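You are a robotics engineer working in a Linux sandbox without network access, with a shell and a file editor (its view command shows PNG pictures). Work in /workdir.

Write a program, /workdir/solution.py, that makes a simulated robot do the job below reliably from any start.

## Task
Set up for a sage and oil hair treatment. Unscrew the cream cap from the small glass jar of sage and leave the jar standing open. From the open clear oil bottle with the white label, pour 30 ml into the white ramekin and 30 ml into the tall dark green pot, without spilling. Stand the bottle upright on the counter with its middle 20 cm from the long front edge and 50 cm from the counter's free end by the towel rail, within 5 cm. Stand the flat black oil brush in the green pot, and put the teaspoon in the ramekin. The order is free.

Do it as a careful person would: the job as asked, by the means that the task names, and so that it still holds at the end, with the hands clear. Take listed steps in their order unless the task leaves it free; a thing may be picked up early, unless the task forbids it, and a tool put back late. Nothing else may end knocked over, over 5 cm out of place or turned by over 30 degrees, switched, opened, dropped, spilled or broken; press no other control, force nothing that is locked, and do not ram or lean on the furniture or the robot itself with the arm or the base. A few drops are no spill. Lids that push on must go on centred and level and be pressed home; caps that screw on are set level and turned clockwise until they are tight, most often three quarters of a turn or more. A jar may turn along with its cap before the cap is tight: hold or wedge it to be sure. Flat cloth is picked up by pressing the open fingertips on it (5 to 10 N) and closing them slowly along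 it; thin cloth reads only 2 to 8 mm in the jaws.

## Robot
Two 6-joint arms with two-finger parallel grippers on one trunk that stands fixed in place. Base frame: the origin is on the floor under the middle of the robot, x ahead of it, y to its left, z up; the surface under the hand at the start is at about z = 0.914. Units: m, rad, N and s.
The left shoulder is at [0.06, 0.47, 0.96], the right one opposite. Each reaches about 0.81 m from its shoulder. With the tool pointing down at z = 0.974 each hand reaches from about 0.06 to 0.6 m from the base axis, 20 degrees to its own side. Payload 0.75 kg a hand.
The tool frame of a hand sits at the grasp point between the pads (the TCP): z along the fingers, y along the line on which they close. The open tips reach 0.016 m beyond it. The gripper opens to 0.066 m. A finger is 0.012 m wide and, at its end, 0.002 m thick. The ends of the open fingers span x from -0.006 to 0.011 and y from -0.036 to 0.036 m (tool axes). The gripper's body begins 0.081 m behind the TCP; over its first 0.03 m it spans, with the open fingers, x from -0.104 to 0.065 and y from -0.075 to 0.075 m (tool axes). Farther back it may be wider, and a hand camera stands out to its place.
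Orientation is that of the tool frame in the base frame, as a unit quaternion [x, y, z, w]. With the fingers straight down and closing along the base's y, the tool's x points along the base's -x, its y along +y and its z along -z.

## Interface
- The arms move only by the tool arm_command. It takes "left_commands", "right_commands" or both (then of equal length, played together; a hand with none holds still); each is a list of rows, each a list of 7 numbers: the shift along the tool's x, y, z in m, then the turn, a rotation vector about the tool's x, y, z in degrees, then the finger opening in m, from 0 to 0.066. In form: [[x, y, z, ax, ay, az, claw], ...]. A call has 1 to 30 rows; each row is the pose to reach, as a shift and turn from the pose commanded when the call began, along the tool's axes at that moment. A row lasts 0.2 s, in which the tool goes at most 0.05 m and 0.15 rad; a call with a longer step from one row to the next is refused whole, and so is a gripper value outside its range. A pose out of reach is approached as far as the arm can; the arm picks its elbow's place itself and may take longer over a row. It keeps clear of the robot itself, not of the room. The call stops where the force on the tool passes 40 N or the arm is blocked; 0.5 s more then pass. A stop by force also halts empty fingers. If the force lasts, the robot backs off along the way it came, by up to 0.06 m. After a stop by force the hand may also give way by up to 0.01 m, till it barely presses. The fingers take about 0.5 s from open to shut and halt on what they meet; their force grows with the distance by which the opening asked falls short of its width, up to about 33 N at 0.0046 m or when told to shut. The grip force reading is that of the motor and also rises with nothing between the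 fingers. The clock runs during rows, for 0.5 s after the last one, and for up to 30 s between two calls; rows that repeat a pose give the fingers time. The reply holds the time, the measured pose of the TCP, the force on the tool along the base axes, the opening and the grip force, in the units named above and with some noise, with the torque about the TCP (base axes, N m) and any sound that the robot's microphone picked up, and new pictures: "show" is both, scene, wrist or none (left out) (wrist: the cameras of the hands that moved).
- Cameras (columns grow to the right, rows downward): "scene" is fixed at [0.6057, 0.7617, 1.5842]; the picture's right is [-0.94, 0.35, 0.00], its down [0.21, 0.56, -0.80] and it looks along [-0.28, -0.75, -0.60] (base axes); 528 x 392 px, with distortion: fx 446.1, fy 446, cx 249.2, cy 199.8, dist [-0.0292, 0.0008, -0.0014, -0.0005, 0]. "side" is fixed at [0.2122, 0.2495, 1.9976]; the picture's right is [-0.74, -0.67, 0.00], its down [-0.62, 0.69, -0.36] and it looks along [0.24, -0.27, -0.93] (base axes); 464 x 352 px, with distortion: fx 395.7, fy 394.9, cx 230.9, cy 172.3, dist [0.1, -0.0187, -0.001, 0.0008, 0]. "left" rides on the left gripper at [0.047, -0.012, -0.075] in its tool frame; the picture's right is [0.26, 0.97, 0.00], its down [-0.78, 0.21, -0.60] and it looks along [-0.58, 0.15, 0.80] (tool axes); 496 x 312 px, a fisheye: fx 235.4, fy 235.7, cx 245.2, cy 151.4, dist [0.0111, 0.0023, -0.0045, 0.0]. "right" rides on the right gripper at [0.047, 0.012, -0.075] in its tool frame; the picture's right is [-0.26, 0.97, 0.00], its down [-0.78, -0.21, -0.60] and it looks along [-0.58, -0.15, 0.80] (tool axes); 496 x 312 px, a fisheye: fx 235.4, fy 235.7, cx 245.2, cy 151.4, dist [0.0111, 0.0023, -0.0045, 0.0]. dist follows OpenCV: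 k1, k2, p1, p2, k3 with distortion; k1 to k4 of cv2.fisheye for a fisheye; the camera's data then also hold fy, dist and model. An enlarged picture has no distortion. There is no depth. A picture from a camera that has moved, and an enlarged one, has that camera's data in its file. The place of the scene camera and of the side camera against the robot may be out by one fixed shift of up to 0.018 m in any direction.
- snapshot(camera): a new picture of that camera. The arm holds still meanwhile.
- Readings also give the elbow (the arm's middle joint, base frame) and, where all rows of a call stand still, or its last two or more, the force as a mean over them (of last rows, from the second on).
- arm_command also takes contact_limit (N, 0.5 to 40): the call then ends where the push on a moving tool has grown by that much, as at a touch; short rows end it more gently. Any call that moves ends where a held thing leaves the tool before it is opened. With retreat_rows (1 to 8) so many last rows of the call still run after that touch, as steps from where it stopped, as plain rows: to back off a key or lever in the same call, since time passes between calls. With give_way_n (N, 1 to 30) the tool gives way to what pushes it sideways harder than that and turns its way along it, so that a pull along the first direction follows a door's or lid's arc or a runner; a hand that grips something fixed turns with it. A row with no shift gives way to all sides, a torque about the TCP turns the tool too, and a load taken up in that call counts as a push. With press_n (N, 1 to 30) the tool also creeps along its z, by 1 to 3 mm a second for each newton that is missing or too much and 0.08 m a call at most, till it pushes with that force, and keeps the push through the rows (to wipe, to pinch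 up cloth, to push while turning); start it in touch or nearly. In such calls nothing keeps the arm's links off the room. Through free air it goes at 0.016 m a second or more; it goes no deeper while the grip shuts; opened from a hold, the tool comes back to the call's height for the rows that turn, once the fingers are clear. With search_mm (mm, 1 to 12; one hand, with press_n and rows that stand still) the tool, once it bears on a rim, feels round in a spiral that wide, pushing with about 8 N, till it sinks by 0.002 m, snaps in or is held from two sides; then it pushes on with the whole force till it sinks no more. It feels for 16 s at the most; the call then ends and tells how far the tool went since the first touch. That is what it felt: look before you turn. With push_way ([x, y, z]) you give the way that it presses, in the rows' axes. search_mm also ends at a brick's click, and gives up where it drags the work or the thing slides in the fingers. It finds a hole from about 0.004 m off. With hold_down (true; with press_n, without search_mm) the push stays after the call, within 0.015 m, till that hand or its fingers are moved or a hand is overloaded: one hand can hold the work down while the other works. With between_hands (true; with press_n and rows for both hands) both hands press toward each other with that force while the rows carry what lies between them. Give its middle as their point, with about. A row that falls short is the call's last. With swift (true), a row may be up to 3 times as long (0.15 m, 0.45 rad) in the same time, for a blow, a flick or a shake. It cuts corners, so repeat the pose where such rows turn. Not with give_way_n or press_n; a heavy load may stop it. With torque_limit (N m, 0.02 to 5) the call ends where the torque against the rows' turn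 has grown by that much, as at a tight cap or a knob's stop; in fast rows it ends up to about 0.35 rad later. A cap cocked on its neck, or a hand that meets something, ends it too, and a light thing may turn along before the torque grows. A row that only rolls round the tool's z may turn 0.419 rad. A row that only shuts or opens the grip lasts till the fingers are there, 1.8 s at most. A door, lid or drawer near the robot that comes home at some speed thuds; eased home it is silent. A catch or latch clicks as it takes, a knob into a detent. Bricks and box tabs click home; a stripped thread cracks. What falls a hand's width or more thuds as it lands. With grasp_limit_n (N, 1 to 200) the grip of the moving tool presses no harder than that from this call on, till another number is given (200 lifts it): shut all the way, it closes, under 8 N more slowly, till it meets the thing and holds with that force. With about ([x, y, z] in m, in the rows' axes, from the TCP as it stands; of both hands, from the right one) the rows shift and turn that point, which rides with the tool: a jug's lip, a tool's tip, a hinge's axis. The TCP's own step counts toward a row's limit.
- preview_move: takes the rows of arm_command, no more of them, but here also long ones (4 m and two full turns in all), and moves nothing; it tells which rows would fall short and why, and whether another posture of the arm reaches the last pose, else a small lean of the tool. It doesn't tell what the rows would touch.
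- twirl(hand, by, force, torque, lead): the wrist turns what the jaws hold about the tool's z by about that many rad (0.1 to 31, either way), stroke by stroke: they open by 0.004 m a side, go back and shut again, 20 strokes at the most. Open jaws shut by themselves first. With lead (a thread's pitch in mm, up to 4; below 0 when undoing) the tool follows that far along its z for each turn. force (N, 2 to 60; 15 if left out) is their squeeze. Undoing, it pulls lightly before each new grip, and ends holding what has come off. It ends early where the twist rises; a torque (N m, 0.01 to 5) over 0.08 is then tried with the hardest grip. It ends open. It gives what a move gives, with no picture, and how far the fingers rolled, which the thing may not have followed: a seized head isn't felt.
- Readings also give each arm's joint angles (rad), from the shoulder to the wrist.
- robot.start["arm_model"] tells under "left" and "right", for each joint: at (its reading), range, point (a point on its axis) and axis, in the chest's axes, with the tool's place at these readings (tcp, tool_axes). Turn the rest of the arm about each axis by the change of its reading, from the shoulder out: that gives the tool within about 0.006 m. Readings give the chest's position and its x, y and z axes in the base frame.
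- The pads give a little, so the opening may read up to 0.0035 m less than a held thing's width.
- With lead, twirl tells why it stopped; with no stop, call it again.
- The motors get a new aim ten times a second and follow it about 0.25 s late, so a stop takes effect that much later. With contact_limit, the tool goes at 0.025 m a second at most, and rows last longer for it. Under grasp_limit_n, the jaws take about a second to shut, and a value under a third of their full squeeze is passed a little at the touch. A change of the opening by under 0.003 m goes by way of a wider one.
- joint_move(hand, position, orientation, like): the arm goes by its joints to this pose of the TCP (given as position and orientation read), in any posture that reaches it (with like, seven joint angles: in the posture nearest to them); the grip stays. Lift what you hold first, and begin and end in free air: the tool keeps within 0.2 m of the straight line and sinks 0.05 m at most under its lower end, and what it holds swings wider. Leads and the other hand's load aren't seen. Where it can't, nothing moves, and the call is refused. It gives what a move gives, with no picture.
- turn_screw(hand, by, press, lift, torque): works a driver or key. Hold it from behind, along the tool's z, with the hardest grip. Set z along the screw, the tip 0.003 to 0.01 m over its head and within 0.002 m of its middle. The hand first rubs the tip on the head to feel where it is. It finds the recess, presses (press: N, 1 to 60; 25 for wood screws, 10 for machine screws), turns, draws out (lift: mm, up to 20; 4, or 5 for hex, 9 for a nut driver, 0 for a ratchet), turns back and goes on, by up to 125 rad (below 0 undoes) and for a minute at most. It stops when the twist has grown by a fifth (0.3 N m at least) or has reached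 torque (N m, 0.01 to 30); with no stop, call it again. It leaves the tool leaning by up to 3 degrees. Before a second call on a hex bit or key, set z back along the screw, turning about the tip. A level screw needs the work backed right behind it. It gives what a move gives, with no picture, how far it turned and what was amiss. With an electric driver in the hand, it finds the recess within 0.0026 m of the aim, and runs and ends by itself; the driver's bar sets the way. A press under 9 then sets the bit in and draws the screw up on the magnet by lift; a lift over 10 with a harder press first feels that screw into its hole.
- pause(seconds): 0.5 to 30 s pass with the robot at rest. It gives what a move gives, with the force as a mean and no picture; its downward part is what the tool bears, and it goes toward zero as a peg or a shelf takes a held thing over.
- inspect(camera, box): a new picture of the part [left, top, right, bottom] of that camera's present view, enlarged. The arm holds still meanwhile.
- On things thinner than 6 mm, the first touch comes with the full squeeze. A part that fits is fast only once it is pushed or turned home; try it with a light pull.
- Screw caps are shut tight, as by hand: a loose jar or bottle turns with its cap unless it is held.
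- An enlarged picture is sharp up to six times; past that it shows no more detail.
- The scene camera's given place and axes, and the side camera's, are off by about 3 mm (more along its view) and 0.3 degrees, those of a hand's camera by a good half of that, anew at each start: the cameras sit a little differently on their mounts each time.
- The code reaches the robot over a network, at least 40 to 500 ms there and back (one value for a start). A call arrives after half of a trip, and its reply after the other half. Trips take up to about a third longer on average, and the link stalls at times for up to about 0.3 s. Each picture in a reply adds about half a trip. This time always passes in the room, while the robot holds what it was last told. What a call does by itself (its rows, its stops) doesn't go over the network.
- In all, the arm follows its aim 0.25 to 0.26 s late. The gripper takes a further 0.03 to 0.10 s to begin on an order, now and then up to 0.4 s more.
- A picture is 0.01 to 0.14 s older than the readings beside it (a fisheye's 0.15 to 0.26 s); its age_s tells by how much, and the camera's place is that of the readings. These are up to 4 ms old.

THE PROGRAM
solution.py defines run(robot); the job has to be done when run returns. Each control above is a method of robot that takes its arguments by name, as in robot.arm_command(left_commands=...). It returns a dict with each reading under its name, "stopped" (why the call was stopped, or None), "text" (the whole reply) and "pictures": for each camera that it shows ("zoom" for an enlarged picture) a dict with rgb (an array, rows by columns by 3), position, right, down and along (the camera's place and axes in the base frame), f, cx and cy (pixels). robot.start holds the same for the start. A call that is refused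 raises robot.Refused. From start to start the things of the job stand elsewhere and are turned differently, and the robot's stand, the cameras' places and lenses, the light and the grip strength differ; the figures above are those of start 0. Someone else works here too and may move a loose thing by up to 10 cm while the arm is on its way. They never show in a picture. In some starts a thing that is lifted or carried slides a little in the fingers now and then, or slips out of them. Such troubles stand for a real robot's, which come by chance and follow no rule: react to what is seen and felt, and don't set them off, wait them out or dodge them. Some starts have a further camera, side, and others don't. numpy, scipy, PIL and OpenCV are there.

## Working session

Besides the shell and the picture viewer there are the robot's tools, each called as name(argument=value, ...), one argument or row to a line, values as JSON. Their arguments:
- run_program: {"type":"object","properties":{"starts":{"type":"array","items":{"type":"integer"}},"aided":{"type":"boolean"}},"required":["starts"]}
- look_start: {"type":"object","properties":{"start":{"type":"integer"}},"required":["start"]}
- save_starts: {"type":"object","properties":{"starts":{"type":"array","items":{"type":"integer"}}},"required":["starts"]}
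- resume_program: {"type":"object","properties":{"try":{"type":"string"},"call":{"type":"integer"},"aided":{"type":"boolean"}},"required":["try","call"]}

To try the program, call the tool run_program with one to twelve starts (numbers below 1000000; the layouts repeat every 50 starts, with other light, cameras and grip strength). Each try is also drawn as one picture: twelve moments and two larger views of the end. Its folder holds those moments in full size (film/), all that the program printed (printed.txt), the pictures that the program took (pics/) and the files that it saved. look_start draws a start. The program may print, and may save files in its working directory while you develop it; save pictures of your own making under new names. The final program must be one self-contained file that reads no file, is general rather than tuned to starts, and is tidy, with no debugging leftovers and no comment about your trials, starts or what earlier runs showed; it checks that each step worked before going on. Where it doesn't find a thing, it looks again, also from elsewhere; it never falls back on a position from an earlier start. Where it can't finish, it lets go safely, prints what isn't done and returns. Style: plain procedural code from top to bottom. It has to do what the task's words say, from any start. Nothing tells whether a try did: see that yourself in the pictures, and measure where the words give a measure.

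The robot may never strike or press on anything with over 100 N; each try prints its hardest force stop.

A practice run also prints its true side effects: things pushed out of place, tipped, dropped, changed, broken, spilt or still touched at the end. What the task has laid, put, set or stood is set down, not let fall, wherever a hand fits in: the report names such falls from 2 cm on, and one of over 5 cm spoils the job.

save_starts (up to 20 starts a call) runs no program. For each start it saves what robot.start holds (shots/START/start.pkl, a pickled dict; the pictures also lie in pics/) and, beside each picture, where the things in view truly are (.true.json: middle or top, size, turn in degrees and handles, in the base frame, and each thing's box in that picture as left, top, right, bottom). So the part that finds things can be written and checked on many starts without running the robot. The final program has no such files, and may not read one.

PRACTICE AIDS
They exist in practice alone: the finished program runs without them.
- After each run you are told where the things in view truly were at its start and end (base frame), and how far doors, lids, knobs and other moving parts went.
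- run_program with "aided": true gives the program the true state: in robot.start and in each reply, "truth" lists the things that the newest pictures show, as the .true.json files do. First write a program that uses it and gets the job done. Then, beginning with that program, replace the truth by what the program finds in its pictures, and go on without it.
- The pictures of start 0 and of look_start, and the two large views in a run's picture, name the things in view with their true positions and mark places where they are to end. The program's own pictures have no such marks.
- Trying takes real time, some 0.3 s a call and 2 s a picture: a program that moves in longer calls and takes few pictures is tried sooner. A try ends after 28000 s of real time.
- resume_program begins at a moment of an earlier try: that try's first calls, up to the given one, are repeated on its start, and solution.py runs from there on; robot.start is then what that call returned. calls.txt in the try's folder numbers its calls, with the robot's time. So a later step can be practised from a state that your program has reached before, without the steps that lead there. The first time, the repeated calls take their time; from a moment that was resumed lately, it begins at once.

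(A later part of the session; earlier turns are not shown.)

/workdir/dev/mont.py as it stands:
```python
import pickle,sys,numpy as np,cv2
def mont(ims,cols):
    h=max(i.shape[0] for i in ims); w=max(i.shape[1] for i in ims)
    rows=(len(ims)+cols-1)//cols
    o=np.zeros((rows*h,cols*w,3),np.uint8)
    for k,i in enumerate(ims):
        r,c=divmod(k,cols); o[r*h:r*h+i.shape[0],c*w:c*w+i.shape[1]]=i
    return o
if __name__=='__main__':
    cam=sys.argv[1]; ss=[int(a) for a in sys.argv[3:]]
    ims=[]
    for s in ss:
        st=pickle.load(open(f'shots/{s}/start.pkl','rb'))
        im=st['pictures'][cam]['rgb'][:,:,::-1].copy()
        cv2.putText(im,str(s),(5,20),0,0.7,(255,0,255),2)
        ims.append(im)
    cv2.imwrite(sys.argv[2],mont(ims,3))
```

```bash
cd /workdir && ls && wc -l src/* dev/*.py && cat dev/mk.sh && cat dev/dbg.py && cat dev/lib.py && cat dev/ed.py
```

```text
__pycache__
dev
pics
runs
shots
solution.py
src
start0
v
   297 src/a_geom.py
   139 src/b_move.py
   236 src/c_see.py
   301 src/d_find.py
   118 src/e_oil.py
   165 src/f_look.py
   475 src/g_task.py
    18 dev/a1.py
    27 dev/a2.py
    27 dev/a3.py
    22 dev/a4.py
    95 dev/base.py
    43 dev/common.py
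    89 dev/dbg.py
    20 dev/e1.py
    20 dev/e2.py
    46 dev/e3.py
     9 dev/ed.py
    14 dev/exp_pour.py
    35 dev/fake.py
    27 dev/flow.py
    53 dev/lib.py
    71 dev/loc.py
     8 dev/m.py
    17 dev/mont.py
    57 dev/plan.py
    19 dev/t_find.py
    13 dev/tab.py
  2461 total
#!/bin/bash
# mk.sh [extra dev file]: debug build;  mk.sh final: the plain program
cd /workdir
if [ "$1" = final ]; then cat src/[a-y]_*.py > solution.py; else cat src/[a-y]_*.py dev/dbg.py ${1:+dev/$1.py} > solution.py; fi
python3 -m py_compile solution.py; python3 -m pyflakes solution.py 2>/dev/null | head; date


# ======== debugging layer (not part of the final program)
import pickle, time as _time, sys as _sys, copy as _copy, os as _os
LOG=[]; TXT=[]; PICS=[]; TRUTH={}; CKPT={}
TN={'jar':'sage jar','open jar':'sage jar','bottle':'coconut oil bottle','ramekin':'oil dish','pot':'brush pot','brush':'oil brush','spoon':'teaspoon','cap':'spice jar lid'}
def say(*a):
    TXT.append(f"[{len(LOG)} p{len(PICS)-1} t{S.reply['clock']:.0f}] "+' '.join(np.array2string(x,precision=4,suppress_small=True,max_line_width=200) if isinstance(x,np.ndarray) else (f'{x:.3g}' if isinstance(x,(float,np.floating)) else str(x)) for x in a))
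_print=print
def print(*a): _print(*a); say('PRINT',*a)
_call=call
def call(control,**arguments):
    t0=_time.time(); r=_call(control,**arguments)
    LOG.append(dict(control=control,args=arguments,r={k:v for k,v in r.items() if k!='pictures'},wall=_time.time()-t0))
    if control not in('snapshot','inspect'):
        ex=[l for l in r['text'].split('\n') if l.strip() and not l.startswith(('left_','right_','chest','clock','stops so far')) and 'allow' not in l]
        if ex: say('REPLY',control,' | '.join(ex)[:400])
    if r.get('truth'): TRUTH.update({t['name']:t for t in r['truth']})
    return r
def state(): return _copy.deepcopy({k:v for k,v in vars(S).items() if k not in('robot','map','fixed','sightings','reply')})
def bare(p): return {k:v for k,v in p.items() if k not in('colours','plain','even','free')}
def keep(p):
    if p is not None:
        p['n']=len(LOG); p['i']=len(PICS); p['S']=dict(state(),reply={k:v for k,v in S.reply.items() if k not in('pictures','truth','text','arm_model')}); p['truth']=dict(TRUTH)
        f=_sys._getframe(2); p['why']=[]
        while f and f.f_code.co_name!='run': p['why'].append(f.f_code.co_name); f=f.f_back
        PICS.append(p)
        if len(PICS)>40:
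            PICS[-40]=bare(PICS[-40])
    return p
_hp=hand_picture; _reg=register; _fp=fixed_picture
def hand_picture(hand): return keep(_hp(hand))
def fixed_picture(camera,points=None): return keep(_fp(camera,points))
def register(picture,search=False):
    a=picture['pose']; m=_reg(picture,search); j=untwist(inv(a)@picture['pose'])
    say('  reg',picture.get('camera'),round(m[0],2),int(m[1]),(j[:3]*1000).round(1),np.degrees(j[3:]).round(1)); return m
def off(name,pose):
    t=TRUTH.get(TN[name])
    if not t: return ''
    c=apply(pose,[[0,0,{'brush':.004,'spoon':.007,'jar':.047}.get(name,HEIGHT.get(name,0)/2)]])[0]
    return f"true{((c-t['centre'])*1000).round().astype(int).tolist()} yaw{np.degrees(wrap(np.arctan2(pose[1,0],pose[0,0])-rad(t['yaw']))):.0f} tilt{np.degrees(np.arccos(np.clip(pose[2,2],-1,1))):.0f}/{t.get('tilt')}"
def wrapped(name,after):
    f=globals()[name]
    def g(*a,**k):
        before=state(); r=f(*a,**k); after(before,r,*a,**k); return r
    globals()[name]=g
def delta(a,b): j=untwist(inv(a)@b); return f"d{(j[:3]*1000).round(1).tolist()} r{np.degrees(j[3:]).round(1).tolist()}"
_fit=fit
def fit(name,views,*a,**k):
    r=_fit(name,views,*a,**k)
    if _sys._getframe(3).f_code.co_name not in('look_over','g') or _sys._getframe(1).f_code.co_name!='refit': say('   fit',name,[p.get('i') for p,_ in views][:3],r[1],r[2],delta(np.eye(4),r[0]))
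    return r
wrapped('look_at',lambda b,r,name,hand: say('look_at',name,hand,delta(b['place'][name],S.place[name]),off(name,S.place[name])))
wrapped('look_in_hand',lambda b,r,hand: say('in_hand',hand,S.held[hand][0],delta(b['held'][hand][1],S.held[hand][1]),'gap',S.reply[hand+'_finger_gap'],off(S.held[hand][0],tool_pose(hand)@S.held[hand][1])))
wrapped('look_over',lambda b,r: say('look_over',[(n,delta(b['place'][n],S.place[n])) for n in S.place if n in b['place'] and not np.allclose(b['place'][n],S.place[n])]))
wrapped('survey',lambda b,r: say('survey',S.edge,S.end,(np.array([S.edge+.135,S.end-.78])-TRUTH['counter front']['top'][:2]).round(3) if TRUTH else '',[n+' '+off(n,p) for n,p in S.place.items()],[np.degrees(S.error[h][:6]).round(1) for h in HANDS]))
wrapped('oil_level',lambda b,r,p,pose,low,high: say('LEVEL',r,low,high,'window',np.degrees(window_angle(inv(p['pose']@inv(p['mount']))@pose))))
wrapped('tip',lambda b,r,hand,tilt,side,sec: say('TIP',hand,f'{np.degrees(tilt):.2f} {np.degrees(r):.2f}',sec,S.poured))
wrapped('fingers',lambda b,r,hand,claw: say('fingers',hand,claw,r,'z',tool_pose(hand)[2,3]-COUNTER,'F',np.array(S.reply[hand+'_contact_force'])))
wrapped('glide',lambda b,r,hand,pose,**k: say(' glide',hand,r,((tool_pose(hand)[:3,3]-pose[:3,3])*1000).round(1)) if k.get('rounds') in (0,1,4) else None)
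wrapped('reach',lambda b,r,hand,*a: say('reach',hand,np.degrees(r[1][[0,-1]]).round().astype(int).tolist()))
wrapped('check_place',lambda b,r,name,*a: say('check_place',name,delta(b['place'][name],S.place[name]),off(name,S.place[name])))
wrapped('roll_to',lambda b,r,hand,a,*k: say(' roll',hand,np.degrees([a,joints(hand)[5]]).round(1),[(tool_pose(h)[:3,3]*1e3).round().astype(int).tolist() for h in HANDS],S.reply[hand+'_finger_gap']) if _sys._getframe(2).f_code.co_name=='unscrew' else None)
wrapped('fit_label',lambda b,r,p,pose,e: say('   fit label',r[1],r[2]*1e3,delta(pose,r[0])))
_attempt=attempt
def attempt(text,*a):
    import traceback
    say('=====',text); CKPT[len(LOG)]=dict(state(),sightings=_copy.deepcopy(S.sightings),text=text)
    if any(k in text for k in SKIP): return False
    try: return _attempt(text,*a)
    except Exception:
        TXT.append(traceback.format_exc()); _print(traceback.format_exc()[-500:])
        try: recover()
        except Exception: TXT.append(traceback.format_exc())
    finally: open('trace.txt','w').write('\n'.join(TXT)+'\n')
_run=run
def run(robot):
    import traceback
    TRUTH.update({t['name']:t for t in robot.start.get('truth',[])})
    if NO_SIDE(robot): robot.start['pictures'].pop('side',None)
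    t0=_time.time()
    try: _run(robot)
    except Exception:
        TXT.append(traceback.format_exc()); _print(traceback.format_exc()[-600:])
    TXT.append(f'real {_time.time()-t0:.0f} cpu {_time.process_time():.0f} poured {S.poured}')
    pickle.dump(dict(start=robot.start,log=LOG,pics=[bare(p) for p in PICS],ckpt=CKPT,S=dict(state(),sightings=S.sightings,fixed={c:bare(p) for c,p in S.fixed.items()}),map={c:v[:2] for c,v in S.map.items()}),open('log.pkl','wb'))
    open('trace.txt','w').write('\n'.join(TXT)+'\n')
SKIP=()
def NO_SIDE(robot): return False
# offline access to the library and to logged runs
import sys,pickle,json,os,glob,numpy as np,cv2
sys.path.insert(0,'/workdir/dev')
from mont import mont
for f in sorted(glob.glob('/workdir/src/[a-y]_*.py')): exec(compile(open(f).read(),f,'exec'))
def load(run):
    d=pickle.load(open(f'/workdir/runs/{run}/log.pkl','rb')); S.__dict__.update(d['S']); return d
def show(ims,cols,name='a',scale=1):
    m=mont([np.ascontiguousarray(np.clip(i,0,255).astype(np.uint8)[...,::-1]) if i.ndim==3 else cv2.cvtColor(np.clip(i,0,255).astype(np.uint8),cv2.COLOR_GRAY2BGR) for i in ims],cols)
    if scale!=1: m=cv2.resize(m,None,fx=scale,fy=scale,interpolation=cv2.INTER_AREA)
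    cv2.imwrite(f'/workdir/v/{name}.png',m)
def draw(im,pic,pts,col=(255,0,255),k=1):
    for u in project(pic,np.asarray(pts)).reshape(-1,2):
        if np.isfinite(u).all() and abs(u).max()<5000: cv2.circle(im,tuple(int(v) for v in np.round(((u+.5)*k-.5)*16)),8,col,-1,cv2.LINE_AA,4)
np.set_printoptions(precision=4,suppress=True,linewidth=170)
TN={'jar':'sage jar','bottle':'coconut oil bottle','ramekin':'oil dish','pot':'brush pot','brush':'oil brush','spoon':'teaspoon','cap':'spice jar lid'}
SHOTS=sorted(int(n) for n in os.listdir('/workdir/shots'))
def shot(n):
    st=pickle.load(open(f'/workdir/shots/{n}/start.pkl','rb')); T={}; B={}
    for c in ('side','scene'):
        th=json.load(open(f'/workdir/shots/{n}/pics/000_{c}.true.json'))['things']; T.update({t['name']:t for t in th}); B[c]={t['name']:t['box'] for t in th if 'box' in t}
    P={c:dict(p,camera=c,pose=camera_pose(p)) for c,p in st['pictures'].items()}
    return st,T,B,P
def ring(r,z,n=24):
    a=np.arange(n)*2*np.pi/n; return np.c_[r*np.cos(a),r*np.sin(a),np.full(n,z)]
def fix_shift(T,B,P):
    'moves the fixed cameras so that the true boxes fit'
    for c in B:
        def res(x):
            out=[]
            for k in ('jar','bottle','ramekin','pot','cap'):
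                if TN[k] in B[c]:
                    t=T[TN[k]]; sx,sy,sz=np.array(t['size'])/2
                    pts=apply(shift(t['centre'])@spin(2,rad(t['yaw'])),np.array(combos([-sx,sx],[-sy,sy],[-sz,sz])).T)
                    u=project(dict(P[c],pose=shift(x)@P[c]['pose']),pts); b=np.array(B[c][TN[k]])
                    out+=list((u.min(0)+u.max(0))/2-(b[:2]+b[2:])/2)
            return np.r_[out,x/.01]
        x=least_squares(res,np.zeros(3),x_scale=.01,loss='soft_l1').x; P[c]['pose']=shift(x)@P[c]['pose']
def layouts():
    f='/workdir/dev/layouts.pkl'
    if not os.path.exists(f):
        L=[]
        for n in range(50):
            st,T,B,P=shot(n); e=T['counter front']['top']
            L.append(dict(edge=e[0]-.135,end=e[1]+.78,place={k:np.r_[T[TN[k]]['centre'][:2],rad(T[TN[k]]['yaw'])] for k in TN if k!='cap'}))
        pickle.dump(L,open(f,'wb'))
    return pickle.load(open(f,'rb'))
def restore(d,i):
    'state of the program at picture i, and the prepared picture'
    p=dict(d['pics'][i]); S.__dict__.update(p['S']); return prepare(p)
def lean_of(d,i,hand):
    'S.held after picture i (from the next picture)'
    return d['pics'][i+1]['S']['held'][hand][1]
def sub(f,a,b,n=1):
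    f='/workdir/'+f; s=open(f).read(); assert s.count(a)>=1,(f,a); assert n==0 or s.count(a)==n,(f,a,s.count(a)); open(f,'w').write(s.replace(a,b))
def swap(f,name,new):
    'replaces the top-level function'
    import re
    f='/workdir/'+f; s=open(f).read(); m=re.search(r'^def '+name+r'\(.*?(?=^\S|\Z)',s,re.S|re.M); 
    m=re.search(r'^def '+name+r'\([^\n]*\n(?:(?:[ \t][^\n]*)?\n)*',s,re.M); assert m,name
    tail='\n\n' if m.end()<len(s) else ''
    open(f,'w').write(s[:m.start()]+(new.strip('\n')+'\n'+tail if new.strip() else '')+s[m.end():])
```

```bash
cd /workdir && cat src/a_geom.py src/b_move.py
```

```text
"""Sets up a sage and oil hair treatment with two arms."""
from types import SimpleNamespace

import cv2
import numpy as np
from scipy.optimize import least_squares
from scipy.sparse.csgraph import dijkstra
from scipy.spatial.transform import Rotation

S = SimpleNamespace()
HANDS = ("right", "left")
OTHER = {"right": "left", "left": "right"}
COUNTER = 0.914
OPEN = 0.066
UP = np.array([0.0, 0.0, 1.0])


class GiveUp(Exception):
    """A step cannot be finished."""


# ---------------------------------------------------------------- geometry

def spin(axis, angle):
    """Poses that turn by the given angles about the x (0), y (1) or z (2) axis."""
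    angle = np.asarray(angle, float)
    out = np.zeros(angle.shape + (4, 4))
    i, j = (axis + 1) % 3, (axis + 2) % 3
    out[..., axis, axis] = out[..., 3, 3] = 1
    out[..., i, i] = out[..., j, j] = np.cos(angle)
    out[..., j, i] = np.sin(angle)
    out[..., i, j] = -np.sin(angle)
    return out


def shift(x, y=None, z=None):
    vector = np.asarray(x, float) if y is None else np.stack(np.broadcast_arrays(x, y, z), -1)
    out = np.zeros(vector.shape[:-1] + (4, 4)) + np.eye(4)
    out[..., :3, 3] = vector
    return out


def twist(vector):
    """The pose with this shift (first three numbers) and rotation vector (last three)."""
    out = shift(vector[:3])
    out[:3, :3] = Rotation.from_rotvec(vector[3:]).as_matrix()
    return out


def untwist(pose):
    return np.r_[pose[:3, 3], Rotation.from_matrix(pose[:3, :3]).as_rotvec()]


def apply(pose, points):
    return np.asarray(points) @ np.swapaxes(pose[..., :3, :3], -1, -2) + pose[..., None, :3, 3]


def combos(*values):
    return [v.ravel() for v in np.meshgrid(*values, indexing="ij")]


def wrap(angle):
    return (angle + np.pi) % (2 * np.pi) - np.pi


inv = np.linalg.inv
norm = np.linalg.norm
rad = np.radians
LEVEL_TOOL = spin(1, np.pi / 2)


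def aim(yaw, pitch, roll=0.0):
    """Tool orientation: heading, pitch below the horizon and roll about the fingers."""
    return spin(2, yaw) @ spin(1, pitch) @ spin(0, roll) @ LEVEL_TOOL


# ---------------------------------------------------------------- arm model

SHOULDER = {"left": np.array([0.06, 0.47, 0.96]), "right": np.array([0.06, -0.47, 0.96])}
JOINT_SIGN = {"left": np.array([-1, 1, 1, -1, 1, -1]), "right": np.ones(6)}
UPPER_ARM, FOREARM, HAND_LENGTH = (0.0596, 0.0, 0.3), 0.3, 0.1997
LOWEST = np.array([-3.05, -1.81, 0.04, -3.05, -1.83, -3.05])
HIGHEST = np.array([3.05, 1.22, 3.10, 3.05, 2.19, 3.05])
READY = rad([0, -35, 100, 0, 100, 0])


def links(origin, q):
    """Poses of the elbow, the wrist and the tool at the joint angles q."""
    q = np.asarray(q)
    elbow = shift(origin) @ spin(2, q[..., 0]) @ spin(1, q[..., 1]) @ shift(UPPER_ARM)
    wrist = elbow @ spin(1, q[..., 2] - np.pi / 2) @ shift(FOREARM, 0, 0) @ spin(0, q[..., 3])
    tool = wrist @ spin(1, q[..., 4]) @ spin(0, q[..., 5]) @ shift(HAND_LENGTH, 0, 0) @ LEVEL_TOOL
    return elbow, wrist, tool


def solve_links(origin, pose):
    """Both wrist postures (first axis) that give the tool poses; NaN where out of reach."""
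    w = pose[..., :3, 3] - HAND_LENGTH * pose[..., :3, 2] - origin
    a, b, d = norm(UPPER_ARM), FOREARM, norm(w, axis=-1)
    with np.errstate(invalid="ignore"):
        rise = np.arctan2(w[..., 2], norm(w[..., :2], axis=-1)) + np.arccos((a * a + d * d - b * b) / (2 * a * d))
        dip = np.pi - np.arccos((a * a + b * b - d * d) / (2 * a * b)) - rise
    q1 = np.arctan2(w[..., 1], w[..., 0])
    q2 = np.pi / 2 - rise - np.arctan2(UPPER_ARM[0], UPPER_ARM[2])
    rest = spin(1, -dip) @ spin(2, -q1) @ pose @ LEVEL_TOOL.T
    bend = np.arccos(np.clip(rest[..., 0, 0], -1, 1))
    return np.stack([np.stack([q1, q2, dip - q2 + np.pi / 2, np.arctan2(s * rest[..., 1, 0], -s * rest[..., 2, 0]),
                               s * bend, np.arctan2(s * rest[..., 0, 1], s * rest[..., 0, 2])], -1) for s in (1, -1)])


def joints(hand):
    return np.array(S.reply[hand + "_joint angles"])[[0, 1, 3, 4, 5, 6]] * JOINT_SIGN[hand]


def read_pose(hand):
    pose = shift(S.reply[hand + "_position"])
    pose[:3, :3] = Rotation.from_quat(S.reply[hand + "_orientation"]).as_matrix()
    return pose


def true_links(hand, q):
    """Where the links truly are at the readings q, by the calibration."""
    error = S.error[hand]
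    return links(SHOULDER[hand] + error[6:], q + error[:6])


def tool_pose(hand, q=None):
    return true_links(hand, joints(hand) if q is None else q)[2]


def postures(hand, pose):
    """The readings, for both wrist postures, at which the tool truly has these poses."""
    error = S.error[hand]
    return solve_links(SHOULDER[hand] + error[6:], pose) - error[:6]


def nearest(options, like):
    return options[np.nan_to_num(np.abs(options - like).sum(-1), nan=99).argmin()]


def within_limits(q, margin=rad(5)):
    return ((q > LOWEST + margin) & (q < HIGHEST - margin)).all(-1) & (q[..., 2] > rad(20) + margin)


def strain(q):
    """How awkward postures are: stretched, close to a joint's end or with a straight wrist."""
    near_end = np.maximum(0, 1 - np.minimum(q - LOWEST, HIGHEST - q) / rad(25))
    stretched = np.maximum(0, (rad(50) - q[..., 2]) / rad(20))
    straight = np.maximum(0, 1 - np.abs(q[..., 4]) / rad(22))
    cost = (near_end ** 2).sum(-1) + stretched ** 2 + 2 * straight ** 2 + 0.2 * np.maximum(0, np.abs(q[..., 3]) - 1.6)
    return np.where(within_limits(q), cost, np.inf)


# ---------------------------------------------------------------- room to move

BODY_BALLS = np.array([(x, y, -0.088, 0.019) for x in (-0.007, 0.007) for y in np.linspace(-0.062, 0.062, 6)]
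                      + [(0.052, y, -0.082, 0.014) for y in (-0.012, 0.012)]
                      + [(x, y, z, 0.017) for x, z in ((-0.098, -0.11), (-0.075, -0.123)) for y in (-0.009, 0.009)]
                      + [(0.005, 0, -0.11, 0.028), (-0.025, 0, -0.115, 0.026), (-0.05, 0, -0.125, 0.018),
                         (0, 0, -0.16, 0.038), (0, 0, -0.2, 0.038)])
FOREARM_BALLS = np.array([(-d, 0, 0.005, 0.042) for d in (0.05, 0.1, 0.16, 0.23, 0.3)])


def finger_balls(gap):
    """Balls (x, y, z, radius in the tool frame) that cover the fingers."""
    stations = ((0.014, 0.002, 0.0, 0.002), (0.002, 0.005, 0.001, 0.004), (-0.012, 0.008, 0.002, 0.007),
                (-0.03, 0.013, 0.003, 0.011), (-0.05, 0.019, 0.005, 0.013), (-0.068, 0.009, 0.005, 0.013))
    return np.array([(0.001 + x, side * (gap / 2 + inner + radius), z, radius) for side in (-1, 1)
                     for z, half_width, inner, radius in stations for x in (-half_width, half_width)])


def arm_balls(hand, q, gap, load=None):
    """Centres and radii of the balls that cover the forearm, the hand and its load (name, pose in the tool)."""
    _, wrist, tool = true_links(hand, q)
    balls = np.vstack([BODY_BALLS, finger_balls(gap)] + ([placed_balls(*load)] if load else []))
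    centres = np.concatenate([apply(wrist, FOREARM_BALLS[:, :3]), apply(tool, balls[:, :3])], -2)
    return centres, np.r_[FOREARM_BALLS[:, 3], balls[:, 3]]


def room_clearance(centres, radii, touch=(), first_toucher=0):
    """The least distance of the balls from the counter, the things on it and the clutter at its back.

    The balls from `first_toucher` on may touch what is named in `touch`.
    """
    x, y, z = np.moveaxis(centres - COUNTER * UP, -1, 0)
    excused = 1.0 * (np.arange(len(radii)) >= first_toucher)
    free = np.minimum(np.minimum(S.edge + 0.43 - x, np.maximum(S.edge + 0.31 - x, z - 0.04)), z + 0.04)
    free = np.minimum(free, np.maximum(z, np.maximum(S.edge - x, y - S.end)) + excused * ("counter" in touch))
    for name in S.place:
        for px, py, radius, top in posts(name):
            side, over = np.hypot(x - px, y - py) - radius, z - top
            distance = np.hypot(np.maximum(side, 0), np.maximum(over, 0)) + np.minimum(np.maximum(side, over), 0)
            free = np.minimum(free, distance + excused * (name in touch))
    return (free - radii).min(-1)


def clearance(hand, q, gap, load=None, touch=()):
    """The room round the arm at the readings q. Its fingers and its load may touch what is named in `touch`."""
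    centres, radii = arm_balls(hand, q, gap, load)
    free = room_clearance(centres, radii, touch, len(FOREARM_BALLS) + len(BODY_BALLS))
    if "other arm" not in touch:
        others, other_radii = arm_balls(OTHER[hand], joints(OTHER[hand]), OPEN)
        for other, radius in zip(others[::3], other_radii[::3]):
            free = np.minimum(free, (norm(centres - other, axis=-1) - radii).min(-1) - radius - 0.015)
    return free


def rate_postures(hand, poses, gap, load=None, touch=()):
    """The cost of each option, which is a run of tool poses, in both wrist postures, and the readings for them."""
    q = postures(hand, poses)
    cost = strain(q).max(-1) + 4 * np.maximum(0, np.abs(np.diff(q, axis=-2)).max((-1, -2)) - 0.6)
    cost += 0.05 * np.abs(q[..., 0, :] - joints(hand)).sum(-1)
    usable = cost < 10
    room = clearance(hand, q[usable], gap, load, touch).min(-1)
    cost[usable] += np.where(room > 0.002, (np.maximum(0, 0.025 - room) / 0.01) ** 2, np.inf)
    cost[~usable] = np.inf
    return cost, q


def cheaper(cost, q):
    return cost.min(0), np.where((cost[0] <= cost[1])[:, None, None], q[0], q[1])


def rate(*arguments):
    return cheaper(*rate_postures(*arguments))


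def between(qa, qb, step=0.04):
    """Postures from qa to qb. While the wrist passes through straight, the other joints rest."""
    corners = [qa, qb]
    if qa[4] * qb[4] < 0:
        middle = qa + (qb - qa) * qa[4] / (qa[4] - qb[4])
        corners[1:1] = [middle + np.eye(6)[4] * np.clip(q[4], -0.25, 0.25) for q in (qa, qb)]
    return np.vstack([np.linspace(a, b, int(np.abs(b - a) @ [1, 1, 1, 0.5, 0.5, 0.3] / step) + 2)
                      for a, b in zip(corners, corners[1:])])


def find_route(hand, start, goal, gap, load=None, margin=0.025):
    """Joint waypoints from start to goal that keep clear of the room and keep a round load nearly upright."""
    upright = load[1][:3, 2] if load and load[0] in ROUND else None
    ends = np.array([start, goal])
    end_poses = tool_pose(hand, ends)
    end_room = clearance(hand, ends, gap, load)

    def fits(q):
        poses = tool_pose(hand, q)
        away = norm(poses[:, None, :3, 3] - end_poses[:, :3, 3], axis=-1)
        need = np.minimum(margin, (end_room - 0.003 + 0.15 * away).min(-1))
        good = (clearance(hand, q, gap, load) > need) & (q[:, 2] > min(rad(32), ends[:, 2].min()) - 0.01)
        if upright is not None:
            good &= poses[:, 2, :3] @ upright > min(np.cos(rad(30)), (end_poses[:, 2, :3] @ upright).min() - 0.05)
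        return good

    if fits(between(start, goal)).all():
        return [goal]
    random = np.random.default_rng(0)
    for count, spread in ((150, 0.04), (300, 0.07), (600, 0.1)):
        mix = np.clip(random.uniform(-0.3, 1.3, (count, 1)), 0, 1)
        poses = tool_pose(hand, start + (mix if upright is None else mix.round()) * (goal - start))
        places = end_poses[0, :3, 3] + mix * (end_poses[1, :3, 3] - end_poses[0, :3, 3])
        places += random.normal(0, spread, (count, 3)) * [1, 1, 0] + random.uniform(0, 3 * spread, (count, 1)) * UP
        poses = spin(2, random.normal(0, 8 * spread, count)) @ poses @ spin(1, random.normal(0, 0.15, count))
        poses[:, :3, 3] = places
        nodes = postures(hand, poses).reshape(-1, 6)
        nodes = nodes[within_limits(nodes) & (np.abs(nodes[:, 4]) > 0.25)]
        nodes = np.vstack([ends, nodes[fits(nodes)]])
        cost = norm((nodes[:, None] - nodes) * [1, 1, 1, 0.4, 0.5, 0.25], axis=-1) + 0.08
        checked = set()
        for _ in range(3 * count):
            lengths, before = dijkstra(cost, indices=0, return_predecessors=True)
            if np.isinf(lengths[1]):
                break
            route = [1]
            while route[0]:
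                route.insert(0, before[route[0]])
            for a, b in zip(route, route[1:]):
                if (a, b) not in checked and not fits(between(nodes[a], nodes[b])).all():
                    cost[a, b] = cost[b, a] = np.inf
                    break
                checked.add((a, b))
            else:
                return list(nodes[route[1:]])
    return None


def straight(hand, q, pose, step=0.006):
    """Joint waypoints that take the tool from the readings q along a straight line to the pose."""
    first = tool_pose(hand, q)
    change = untwist(inv(first) @ pose)
    count = int(max(norm(change[:3]) / step, norm(change[3:]) / (8 * step))) + 1
    path = []
    for k in range(1, count + 1):
        q = nearest(postures(hand, first @ twist(change * k / count)), q)
        if not within_limits(q, 0):
            raise GiveUp("a straight move is out of reach")
        path.append(q)
    return path


# ---------------------------------------------------------------- moving

DEAD_BAND = rad([0.1, 0.8, 0.45, 0.05, 0.15, 0.1])


def call(control, **arguments):
    reply = getattr(S.robot, control)(**arguments)
    if "left_position" in reply:
        S.reply = reply
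    return reply


def sag(q):
    """How far the joints rest from their command under the arm's own weight."""
    elbow, wrist, _ = links(np.zeros(3), q)
    reach = norm(elbow[:2, 3]) * np.sign(q[1] + 0.2) + 0.9 * norm(wrist[:2, 3])
    return rad([0, 1.9 * reach, 0.1, 0, 0.4 * np.cos(q[1] + q[2] + q[4] - np.pi / 2), 0])


def restart_command(hand):
    """The robot has made the measured pose its commanded one."""
    S.command[hand] = joints(hand)
    S.pull[hand] = np.clip(sag(joints(hand)) / DEAD_BAND, -1, 1)


def send(hand, commands, claw, **options):
    """Sends joint commands as tool rows. Tells whether they all ran as asked."""
    S.claw[hand] = claw
    poses = [links(SHOULDER[hand], S.command[hand])[2]]
    rows = []
    for command in commands:
        last = rows[-1] if rows else S.command[hand]
        change = untwist(inv(poses[-1]) @ links(SHOULDER[hand], command)[2])
        for part in np.linspace(last, command, int(max(norm(change[:3]) / 0.042, norm(change[3:]) / 0.125)) + 2)[1:]:
            rows.append(part)
            poses.append(links(SHOULDER[hand], part)[2])
    for first in range(0, len(rows), 30):
        steps = [untwist(inv(poses[first]) @ pose) for pose in poses[first + 1:first + 31]]
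        for last, step in zip(steps, steps[1:]):
            if last[3:] @ step[3:] < -1:
                step[3:] *= 1 - 2 * np.pi / norm(step[3:])
        table = [[*map(float, step[:3]), *map(float, np.degrees(step[3:])), float(claw)] for step in steps]
        reply = call("arm_command", **{hand + "_commands": table}, **options)
        if reply["stopped"] or "out of reach" in reply["text"]:
            restart_command(hand)
            return False
        S.command[hand] = rows[first + len(steps) - 1]
    return True


def follow(hand, path, claw=None, **options):
    """Leads the joints through the readings in path, making up for their sag and friction."""
    here = joints(hand)
    lead = S.command[hand] - here + sag(here) - S.pull[hand] * DEAD_BAND
    commands = []
    for q in [here] * (len(path) > 1) + list(path):
        step = (path[0] if q is here else q) - here
        S.pull[hand] = np.where(np.abs(step) > rad(0.03), np.sign(step), S.pull[hand])
        commands.append(q + lead - sag(q) + S.pull[hand] * DEAD_BAND)
        here = q
    return send(hand, commands, S.claw[hand] if claw is None else claw, **options)


def settle(hand, goal, tolerance=0.0012, rounds=6):
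    """Corrects the joints until the tool is where the readings `goal` put it."""
    for _ in range(rounds):
        here = joints(hand)
        miss = untwist(inv(tool_pose(hand, goal)) @ tool_pose(hand))
        if norm(miss[:3]) < tolerance and norm(miss[3:]) < 6 * tolerance:
            return True
        wanted = np.where(np.abs(goal - here) > tolerance * np.array([1, 1, 1.3, 2.5, 2.5, 2.5]), goal, here)
        follow(hand, [wanted])
        stuck = (wanted != here) & (np.abs(joints(hand) - here) < 0.3 * np.abs(wanted - here))
        S.pull[hand] = S.pull[hand] * np.where(stuck, 0.7, 1)
    return norm(untwist(inv(tool_pose(hand, goal)) @ tool_pose(hand))[:3]) < 4 * tolerance


def paced(hand, start, route, speed):
    """The route as one posture per row, at about this tool speed and eased at its ends."""
    fine = np.vstack([between(a, b, 0.01) for a, b in zip([start] + route, route)])
    poses = tool_pose(hand, fine)
    turns = norm(np.diff(poses[:, :3, :3], axis=0), axis=(1, 2)) / np.sqrt(2)
    effort = np.maximum.reduce([norm(np.diff(poses[:, :3, 3], axis=0), axis=1), 0.3 * turns,
                                0.2 * np.abs(np.diff(fine, axis=0)).max(1)])
    along = np.r_[0, np.cumsum(effort + 1e-9)]
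    count = int(along[-1] / (0.2 * speed)) + 3
    pace = np.minimum(np.minimum(np.arange(1, count + 1), np.arange(count, 0, -1)), 3)
    marks = along[-1] * np.cumsum(pace) / pace.sum()
    return list(np.stack([np.interp(marks, along, column) for column in fine.T], -1))


def travel(hand, goal, claw=None, tolerance=0.004):
    """Takes the arm through free space to the readings `goal`."""
    gap = S.reply[hand + "_finger_gap"] if claw is None else claw
    load = S.held.get(hand)
    for attempt in range(4):
        route = find_route(hand, joints(hand), goal, gap, load)
        if route is None:
            raise GiveUp(f"the {hand} arm finds no free way")
        done = follow(hand, paced(hand, joints(hand), route, (0.13 if load else 0.18) / (1 + attempt)), claw)
        check_grip(hand)
        if done:
            settle(hand, goal, tolerance)
            if np.abs(joints(hand) - goal).max() < rad(6):
                return
    raise GiveUp(f"the {hand} arm is held up")


def glide(hand, pose, step=0.008, tolerance=0.0015, rounds=6):
    """Moves the tool in a straight line to the pose."""
    for _ in range(3):
        path = straight(hand, joints(hand), pose, step)
        done = follow(hand, path)
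        check_grip(hand)
        if done:
            return settle(hand, path[-1], tolerance, rounds)
    return False


def roll_to(hand, angle, speed=35):
    """Turns the last joint alone to this reading, at so many degrees a second."""
    here = joints(hand)
    steps = np.linspace(0, angle - here[5], int(abs(angle - here[5]) / rad(speed) / 0.2) + 2)[1:]
    follow(hand, list(here + np.outer(steps, np.eye(6)[5])))
    check_grip(hand)


def fingers(hand, claw):
    send(hand, [S.command[hand]] * 2, claw)
    return S.reply[hand + "_finger_gap"]


def check_grip(hand):
    if hand in S.held and S.reply[hand + "_finger_gap"] < 0.35 * WIDTH[S.held[hand][0]]:
        name, grip = S.held.pop(hand)
        S.lost[name] = tool_pose(hand) @ grip
        raise GiveUp(f"the {name} slipped out of the fingers")
```

```bash
cd /workdir && cat src/c_see.py
```

```text
# ---------------------------------------------------------------- cameras and the map of the counter

MAP_CORNER, MAP_SIZE, MAP_STEP = np.array([0.15, -0.8]), (720, 1360), 0.001


def camera_pose(picture):
    pose = shift(picture["position"])
    axes = np.stack([picture["right"], picture["down"], picture["along"]], 1)
    pose[:3, :3] = Rotation.from_matrix(axes).as_matrix()
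    return pose


def project(picture, points):
    """Pixels of points in the picture, which holds its camera's true pose under "pose"."""
    local = (np.asarray(points) - picture["pose"][:3, 3]) @ picture["pose"][:3, :3]
    x, y, z = local[..., 0], local[..., 1], local[..., 2]
    k = picture.get("dist")
    if picture.get("model") == "fisheye":
        off_axis = np.hypot(x, y) + 1e-12
        angle = np.minimum(np.arctan2(off_axis, z), 1.6)
        scale = angle * np.polyval([k[3], k[2], k[1], k[0], 1], angle ** 2) / off_axis
        x, y = x * scale, y * scale
    else:
        x, y = x / np.maximum(z, 1e-3), y / np.maximum(z, 1e-3)
        if k is not None:
            r2 = np.minimum(x * x + y * y, 1.5)
            gain = 1 + r2 * (k[0] + r2 * (k[1] + r2 * k[4]))
            x, y = (x * gain + 2 * k[2] * x * y + k[3] * (r2 + 2 * x * x),
                    y * gain + 2 * k[3] * x * y + k[2] * (r2 + 2 * y * y))
    return np.stack([picture["cx"] + picture["f"] * x, picture["cy"] + picture.get("fy", picture["f"]) * y], -1)


def sample(picture, image, points):
    """The image's values at a two-dimensional array of points, and which of the points are in the picture."""
    pixels = project(picture, points).astype(np.float32)
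    height, width = image.shape[:2]
    seen = (pixels[..., 0] > 1) & (pixels[..., 0] < width - 2) & (pixels[..., 1] > 1) & (pixels[..., 1] < height - 2)
    return cv2.remap(image, pixels, None, cv2.INTER_LINEAR), seen


def pixel_size(picture, points):
    """The length on a level surface that one pixel covers at these points."""
    ray = points - picture["pose"][:3, 3]
    return (ray ** 2).sum(-1) / picture["f"] / np.maximum(-ray[..., 2], 1e-3)


def blur(image, sigma):
    return cv2.GaussianBlur(image, (0, 0), sigma)


def shrink(mask, size):
    return cv2.erode(mask.astype(np.uint8), np.ones((size, size))) > 0


def bare_wood(picture):
    return shrink((picture["colours"][..., SOLID] < 0.5) & (open_view(picture, None) > 0.5), 5)


def grain(values, mask):
    """The fine pattern of the values inside the mask, with even contrast."""
    mask = mask.astype(np.float32)

    def mean(image, sigma):
        return blur(image * mask, sigma) / (blur(mask, sigma) + 1e-4)

    detail = (mean(values, 1.2) - mean(values, 4.8)) * mask
    return detail / np.sqrt(mean(detail ** 2, 9.6) + 0.03 ** 2)


def map_grid(cell):
    x, y = [MAP_CORNER[i] + MAP_STEP * (np.arange(MAP_SIZE[i] // cell) * cell + (cell - 1) / 2) for i in (0, 1)]
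    return np.stack([*np.meshgrid(x, y, indexing="ij"), np.full((len(x), len(y)), COUNTER)], -1)


def build_map(pictures):
    """A view of the counter from straight above; its wood grain is what the hand cameras find their place by."""
    grid = map_grid(1)
    total, weight = np.zeros(MAP_SIZE, np.float32), np.zeros(MAP_SIZE, np.float32)
    for picture in pictures:
        image, seen = sample(picture, np.dstack([np.log(picture["rgb"][..., 1] + np.float32(10)), bare_wood(picture)]), grid)
        values, seen = image[..., 0], seen & (image[..., 1] > 0.9)
        shared = seen & (weight > 0)
        if shared.sum() > 2000:
            values = values + np.median(total[shared] / weight[shared] - values[shared])
        inside = np.minimum(cv2.distanceTransform(seen.astype(np.uint8), cv2.DIST_L2, 3) / 20, 1)
        trust = (inside * (MAP_STEP / pixel_size(picture, grid)) ** 4).astype(np.float32)
        total += values * trust
        weight += trust
    wood = (weight > 0) & (grid[..., 0] > S.edge + 0.008) & (grid[..., 1] < S.end - 0.005)
    S.map = {}
    for cell in (4, 2, 1):
        values, mask = [cv2.resize(image, None, fx=1 / cell, fy=1 / cell, interpolation=cv2.INTER_AREA)
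                        for image in (total / (weight + 1e-12), wood.astype(np.float32))]
        S.map[cell] = (grain(values, mask > 0.9), mask > 0.9, map_grid(cell))


def register(picture, search=False):
    """Moves the picture's pose until its wood grain lies on the map's. Gives the match and its area in square cm."""
    source = np.dstack([np.log(picture["rgb"][..., 1] + np.float32(10)), bare_wood(picture)])
    height = picture["pose"][2, 3] - COUNTER
    sources = {cell: blur(source, max(0.3, 0.3 * cell * MAP_STEP * picture["f"] / height)) for cell in S.map}

    def view(pose, cell, window):
        posed, grid = dict(picture, pose=pose), S.map[cell][2][window]
        image, seen = sample(posed, sources[cell], grid)
        mask = seen & (image[..., 1] > 0.9) & (pixel_size(posed, grid) < 0.0025 + 0.0012 * cell)
        return grain(np.ascontiguousarray(image[..., 0]), mask), mask, grid

    pose = picture["pose"]
    rows, columns = np.nonzero(view(pose, 4, np.s_[:, :])[1])
    if len(rows) < 200:
        return 0.0, 0.0
    top, left = max(rows.min() - 5, 0), max(columns.min() - 5, 0)
    bottom, right = min(rows.max() + 6, MAP_SIZE[0] // 4), min(columns.max() + 6, MAP_SIZE[1] // 4)
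    windows = {cell: np.s_[top * 4 // cell:bottom * 4 // cell, left * 4 // cell:right * 4 // cell] for cell in S.map}
    reach = 14 if search else 5
    around = np.pad(S.map[4][0], reach)[top:bottom + 2 * reach, left:right + 2 * reach]
    trials = []
    for turn in zip(*combos(*[rad([-7, -3.5, 0, 3.5, 7] if search else [0])] * 3)):
        trial = shift(pose[:3, 3]) @ twist(np.r_[0, 0, 0, turn]) @ shift(-pose[:3, 3]) @ pose
        pattern = view(trial, 4, windows[4])[0]
        score = cv2.matchTemplate(around, pattern, cv2.TM_CCORR) / (norm(pattern) + 1e-6)
        best = np.array(np.unravel_index(score.argmax(), score.shape))
        trials.append((score.max(), shift(*(best - reach) * 4 * MAP_STEP, 0) @ trial))
    pose = max(trials, key=lambda trial: trial[0])[1]
    for cell, rounds in ((4, 15), (2, 6), (1, 3)):
        wanted, known = S.map[cell][0][windows[cell]], S.map[cell][1][windows[cell]]
        for _ in range(rounds):
            pattern, mask, grid = view(pose, cell, windows[cell])
            mask = shrink(mask & known, 3)
            if mask.sum() < 100:
                return 0.0, 0.0
            slope = np.stack(np.gradient((pattern + wanted) / 2, cell * MAP_STEP), -1)[mask]
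            ray = grid[mask] - pose[:3, 3]
            slope = np.c_[slope, -(slope * ray[:, :2]).sum(1) / ray[:, 2]]
            jacobian = np.c_[slope, np.cross(ray, slope)]
            residual = pattern[mask] - wanted[mask]
            weighted = jacobian.T / (1 + (residual / 0.6) ** 2)
            step = np.linalg.solve(weighted @ jacobian + np.diag([100] * 3 + [10] * 3), weighted @ residual)
            pose = shift(pose[:3, 3]) @ twist(step) @ shift(-pose[:3, 3]) @ pose
            if np.abs(step).max() < 1e-4 * cell:
                break
    picture["pose"] = pose
    return float(np.corrcoef(pattern[mask], wanted[mask])[0, 1]), mask.sum() / 100


def fixed_picture(camera, points=None):
    """A new picture of a fixed camera, enlarged round the points if any are given. None if they are out of view."""
    if points is None:
        picture = call("snapshot", camera=camera)["pictures"][camera]
    else:
        box = box_round(S.fixed[camera], points)
        if box is None:
            return None
        picture = call("inspect", camera=camera, box=box)["pictures"]["zoom"]
    return prepare(dict(picture, camera=camera, pose=S.fixed[camera]["pose"]))


def box_round(picture, points):
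    pixels = project(picture, points).reshape(-1, 2)
    size = np.array(picture["rgb"].shape[1::-1])
    low, high = np.maximum(pixels.min(0) - 2, 0), np.minimum(pixels.max(0) + 2, size)
    return [int(v) for v in (*low, *high)] if (high - low > 12).all() else None


# ---------------------------------------------------------------- calibration of the arms

def sighting_miss(error, hand, q, pose):
    """How far (in about one standard deviation) the arm model with these errors is from a pose seen by the camera."""
    model = links(SHOULDER[hand] + error[6:], q + error[:6])[2]
    turn = Rotation.from_matrix(np.swapaxes(model[..., :3, :3], -1, -2) @ pose[..., :3, :3]).as_rotvec()
    return np.concatenate([(pose[..., :3, 3] - model[..., :3, 3]) / 0.0015, turn / rad(0.4)], -1)


ERROR_SPREAD = np.r_[rad([1.5, 1.0, 1.0, 4.0, 3.0, 3.0]), 0.004, 0.004, 0.004]


def calibrate(hand):
    """Fits the arm's joint offsets to all its sightings; the newest counts most."""
    q, poses, trust = [np.array(column) for column in zip(*S.sightings[hand])]
    trust = trust * np.r_[np.ones(len(q) - 1), 3.0]
    spread = ERROR_SPREAD * np.r_[np.ones(6), np.full(3, 1 if S.map_placed else 4)]

    def misses(error):
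        return np.r_[(sighting_miss(error, hand, q, poses) * trust[:, None]).ravel(), error / spread]

    S.error[hand] = least_squares(misses, S.error[hand], x_scale=spread, loss="soft_l1", f_scale=2).x


def hand_picture(hand):
    """A new picture of a hand's camera. Where it shows enough wood, it also improves the arm's calibration."""
    picture = dict(call("snapshot", camera=hand)["pictures"][hand], camera=hand)
    picture["mount"] = mount = inv(read_pose(hand)) @ camera_pose(picture)
    picture["pose"] = expected = tool_pose(hand) @ mount
    prepare(picture)
    rough = len(S.sightings[hand]) < 4
    for search in (False, True)[not S.sightings[hand]:1 + rough] if expected[2, 2] < -0.2 else ():
        match, area = register(picture, search)
        jump = untwist(inv(expected) @ picture["pose"])
        plausible = rough or (norm(jump[:3]) < 0.015 and norm(jump[3:]) < rad(3))
        if match > 0.7 and area > 60 and plausible:
            S.sightings[hand].append((joints(hand), picture["pose"] @ inv(mount), min(1.0, np.sqrt(area / 400))))
            calibrate(hand)
            if not rough:
                picture["pose"] = tool_pose(hand) @ mount
            return picture
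        picture["pose"] = expected
    return picture


def place_map(pictures):
    """Shifts, turns and scales the map, with the cameras and sightings that go with it, into the robot's frame."""
    middle = np.array([0.5, 0.0, COUNTER])

    def moved(x, pose):
        out = spin(2, x[2]) @ shift(-middle) @ pose
        out[..., :3, 3] = out[..., :3, 3] * (1 + x[3]) + middle + [x[0], x[1], 0]
        return out

    data = {hand: [np.array(column) for column in zip(*S.sightings[hand])] for hand in HANDS}
    spread = np.r_[0.012, 0.012, rad(0.4), 0.012, ERROR_SPREAD, ERROR_SPREAD]

    def misses(x):
        parts = [sighting_miss(error, hand, data[hand][0], moved(x, data[hand][1])) * data[hand][2][:, None]
                 for hand, error in zip(HANDS, x[4:].reshape(2, -1))]
        return np.r_[np.concatenate(parts).ravel(), x / spread]

    x = least_squares(misses, np.zeros(len(spread)), x_scale=spread, loss="soft_l1", f_scale=2).x
    for hand, error in zip(HANDS, x[4:].reshape(2, -1)):
        S.error[hand] = error
        S.sightings[hand] = [(q, moved(x, pose), trust) for q, pose, trust in S.sightings[hand]]
    for picture in pictures:
        picture["pose"] = moved(x, picture["pose"])
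    S.map_placed = True
```

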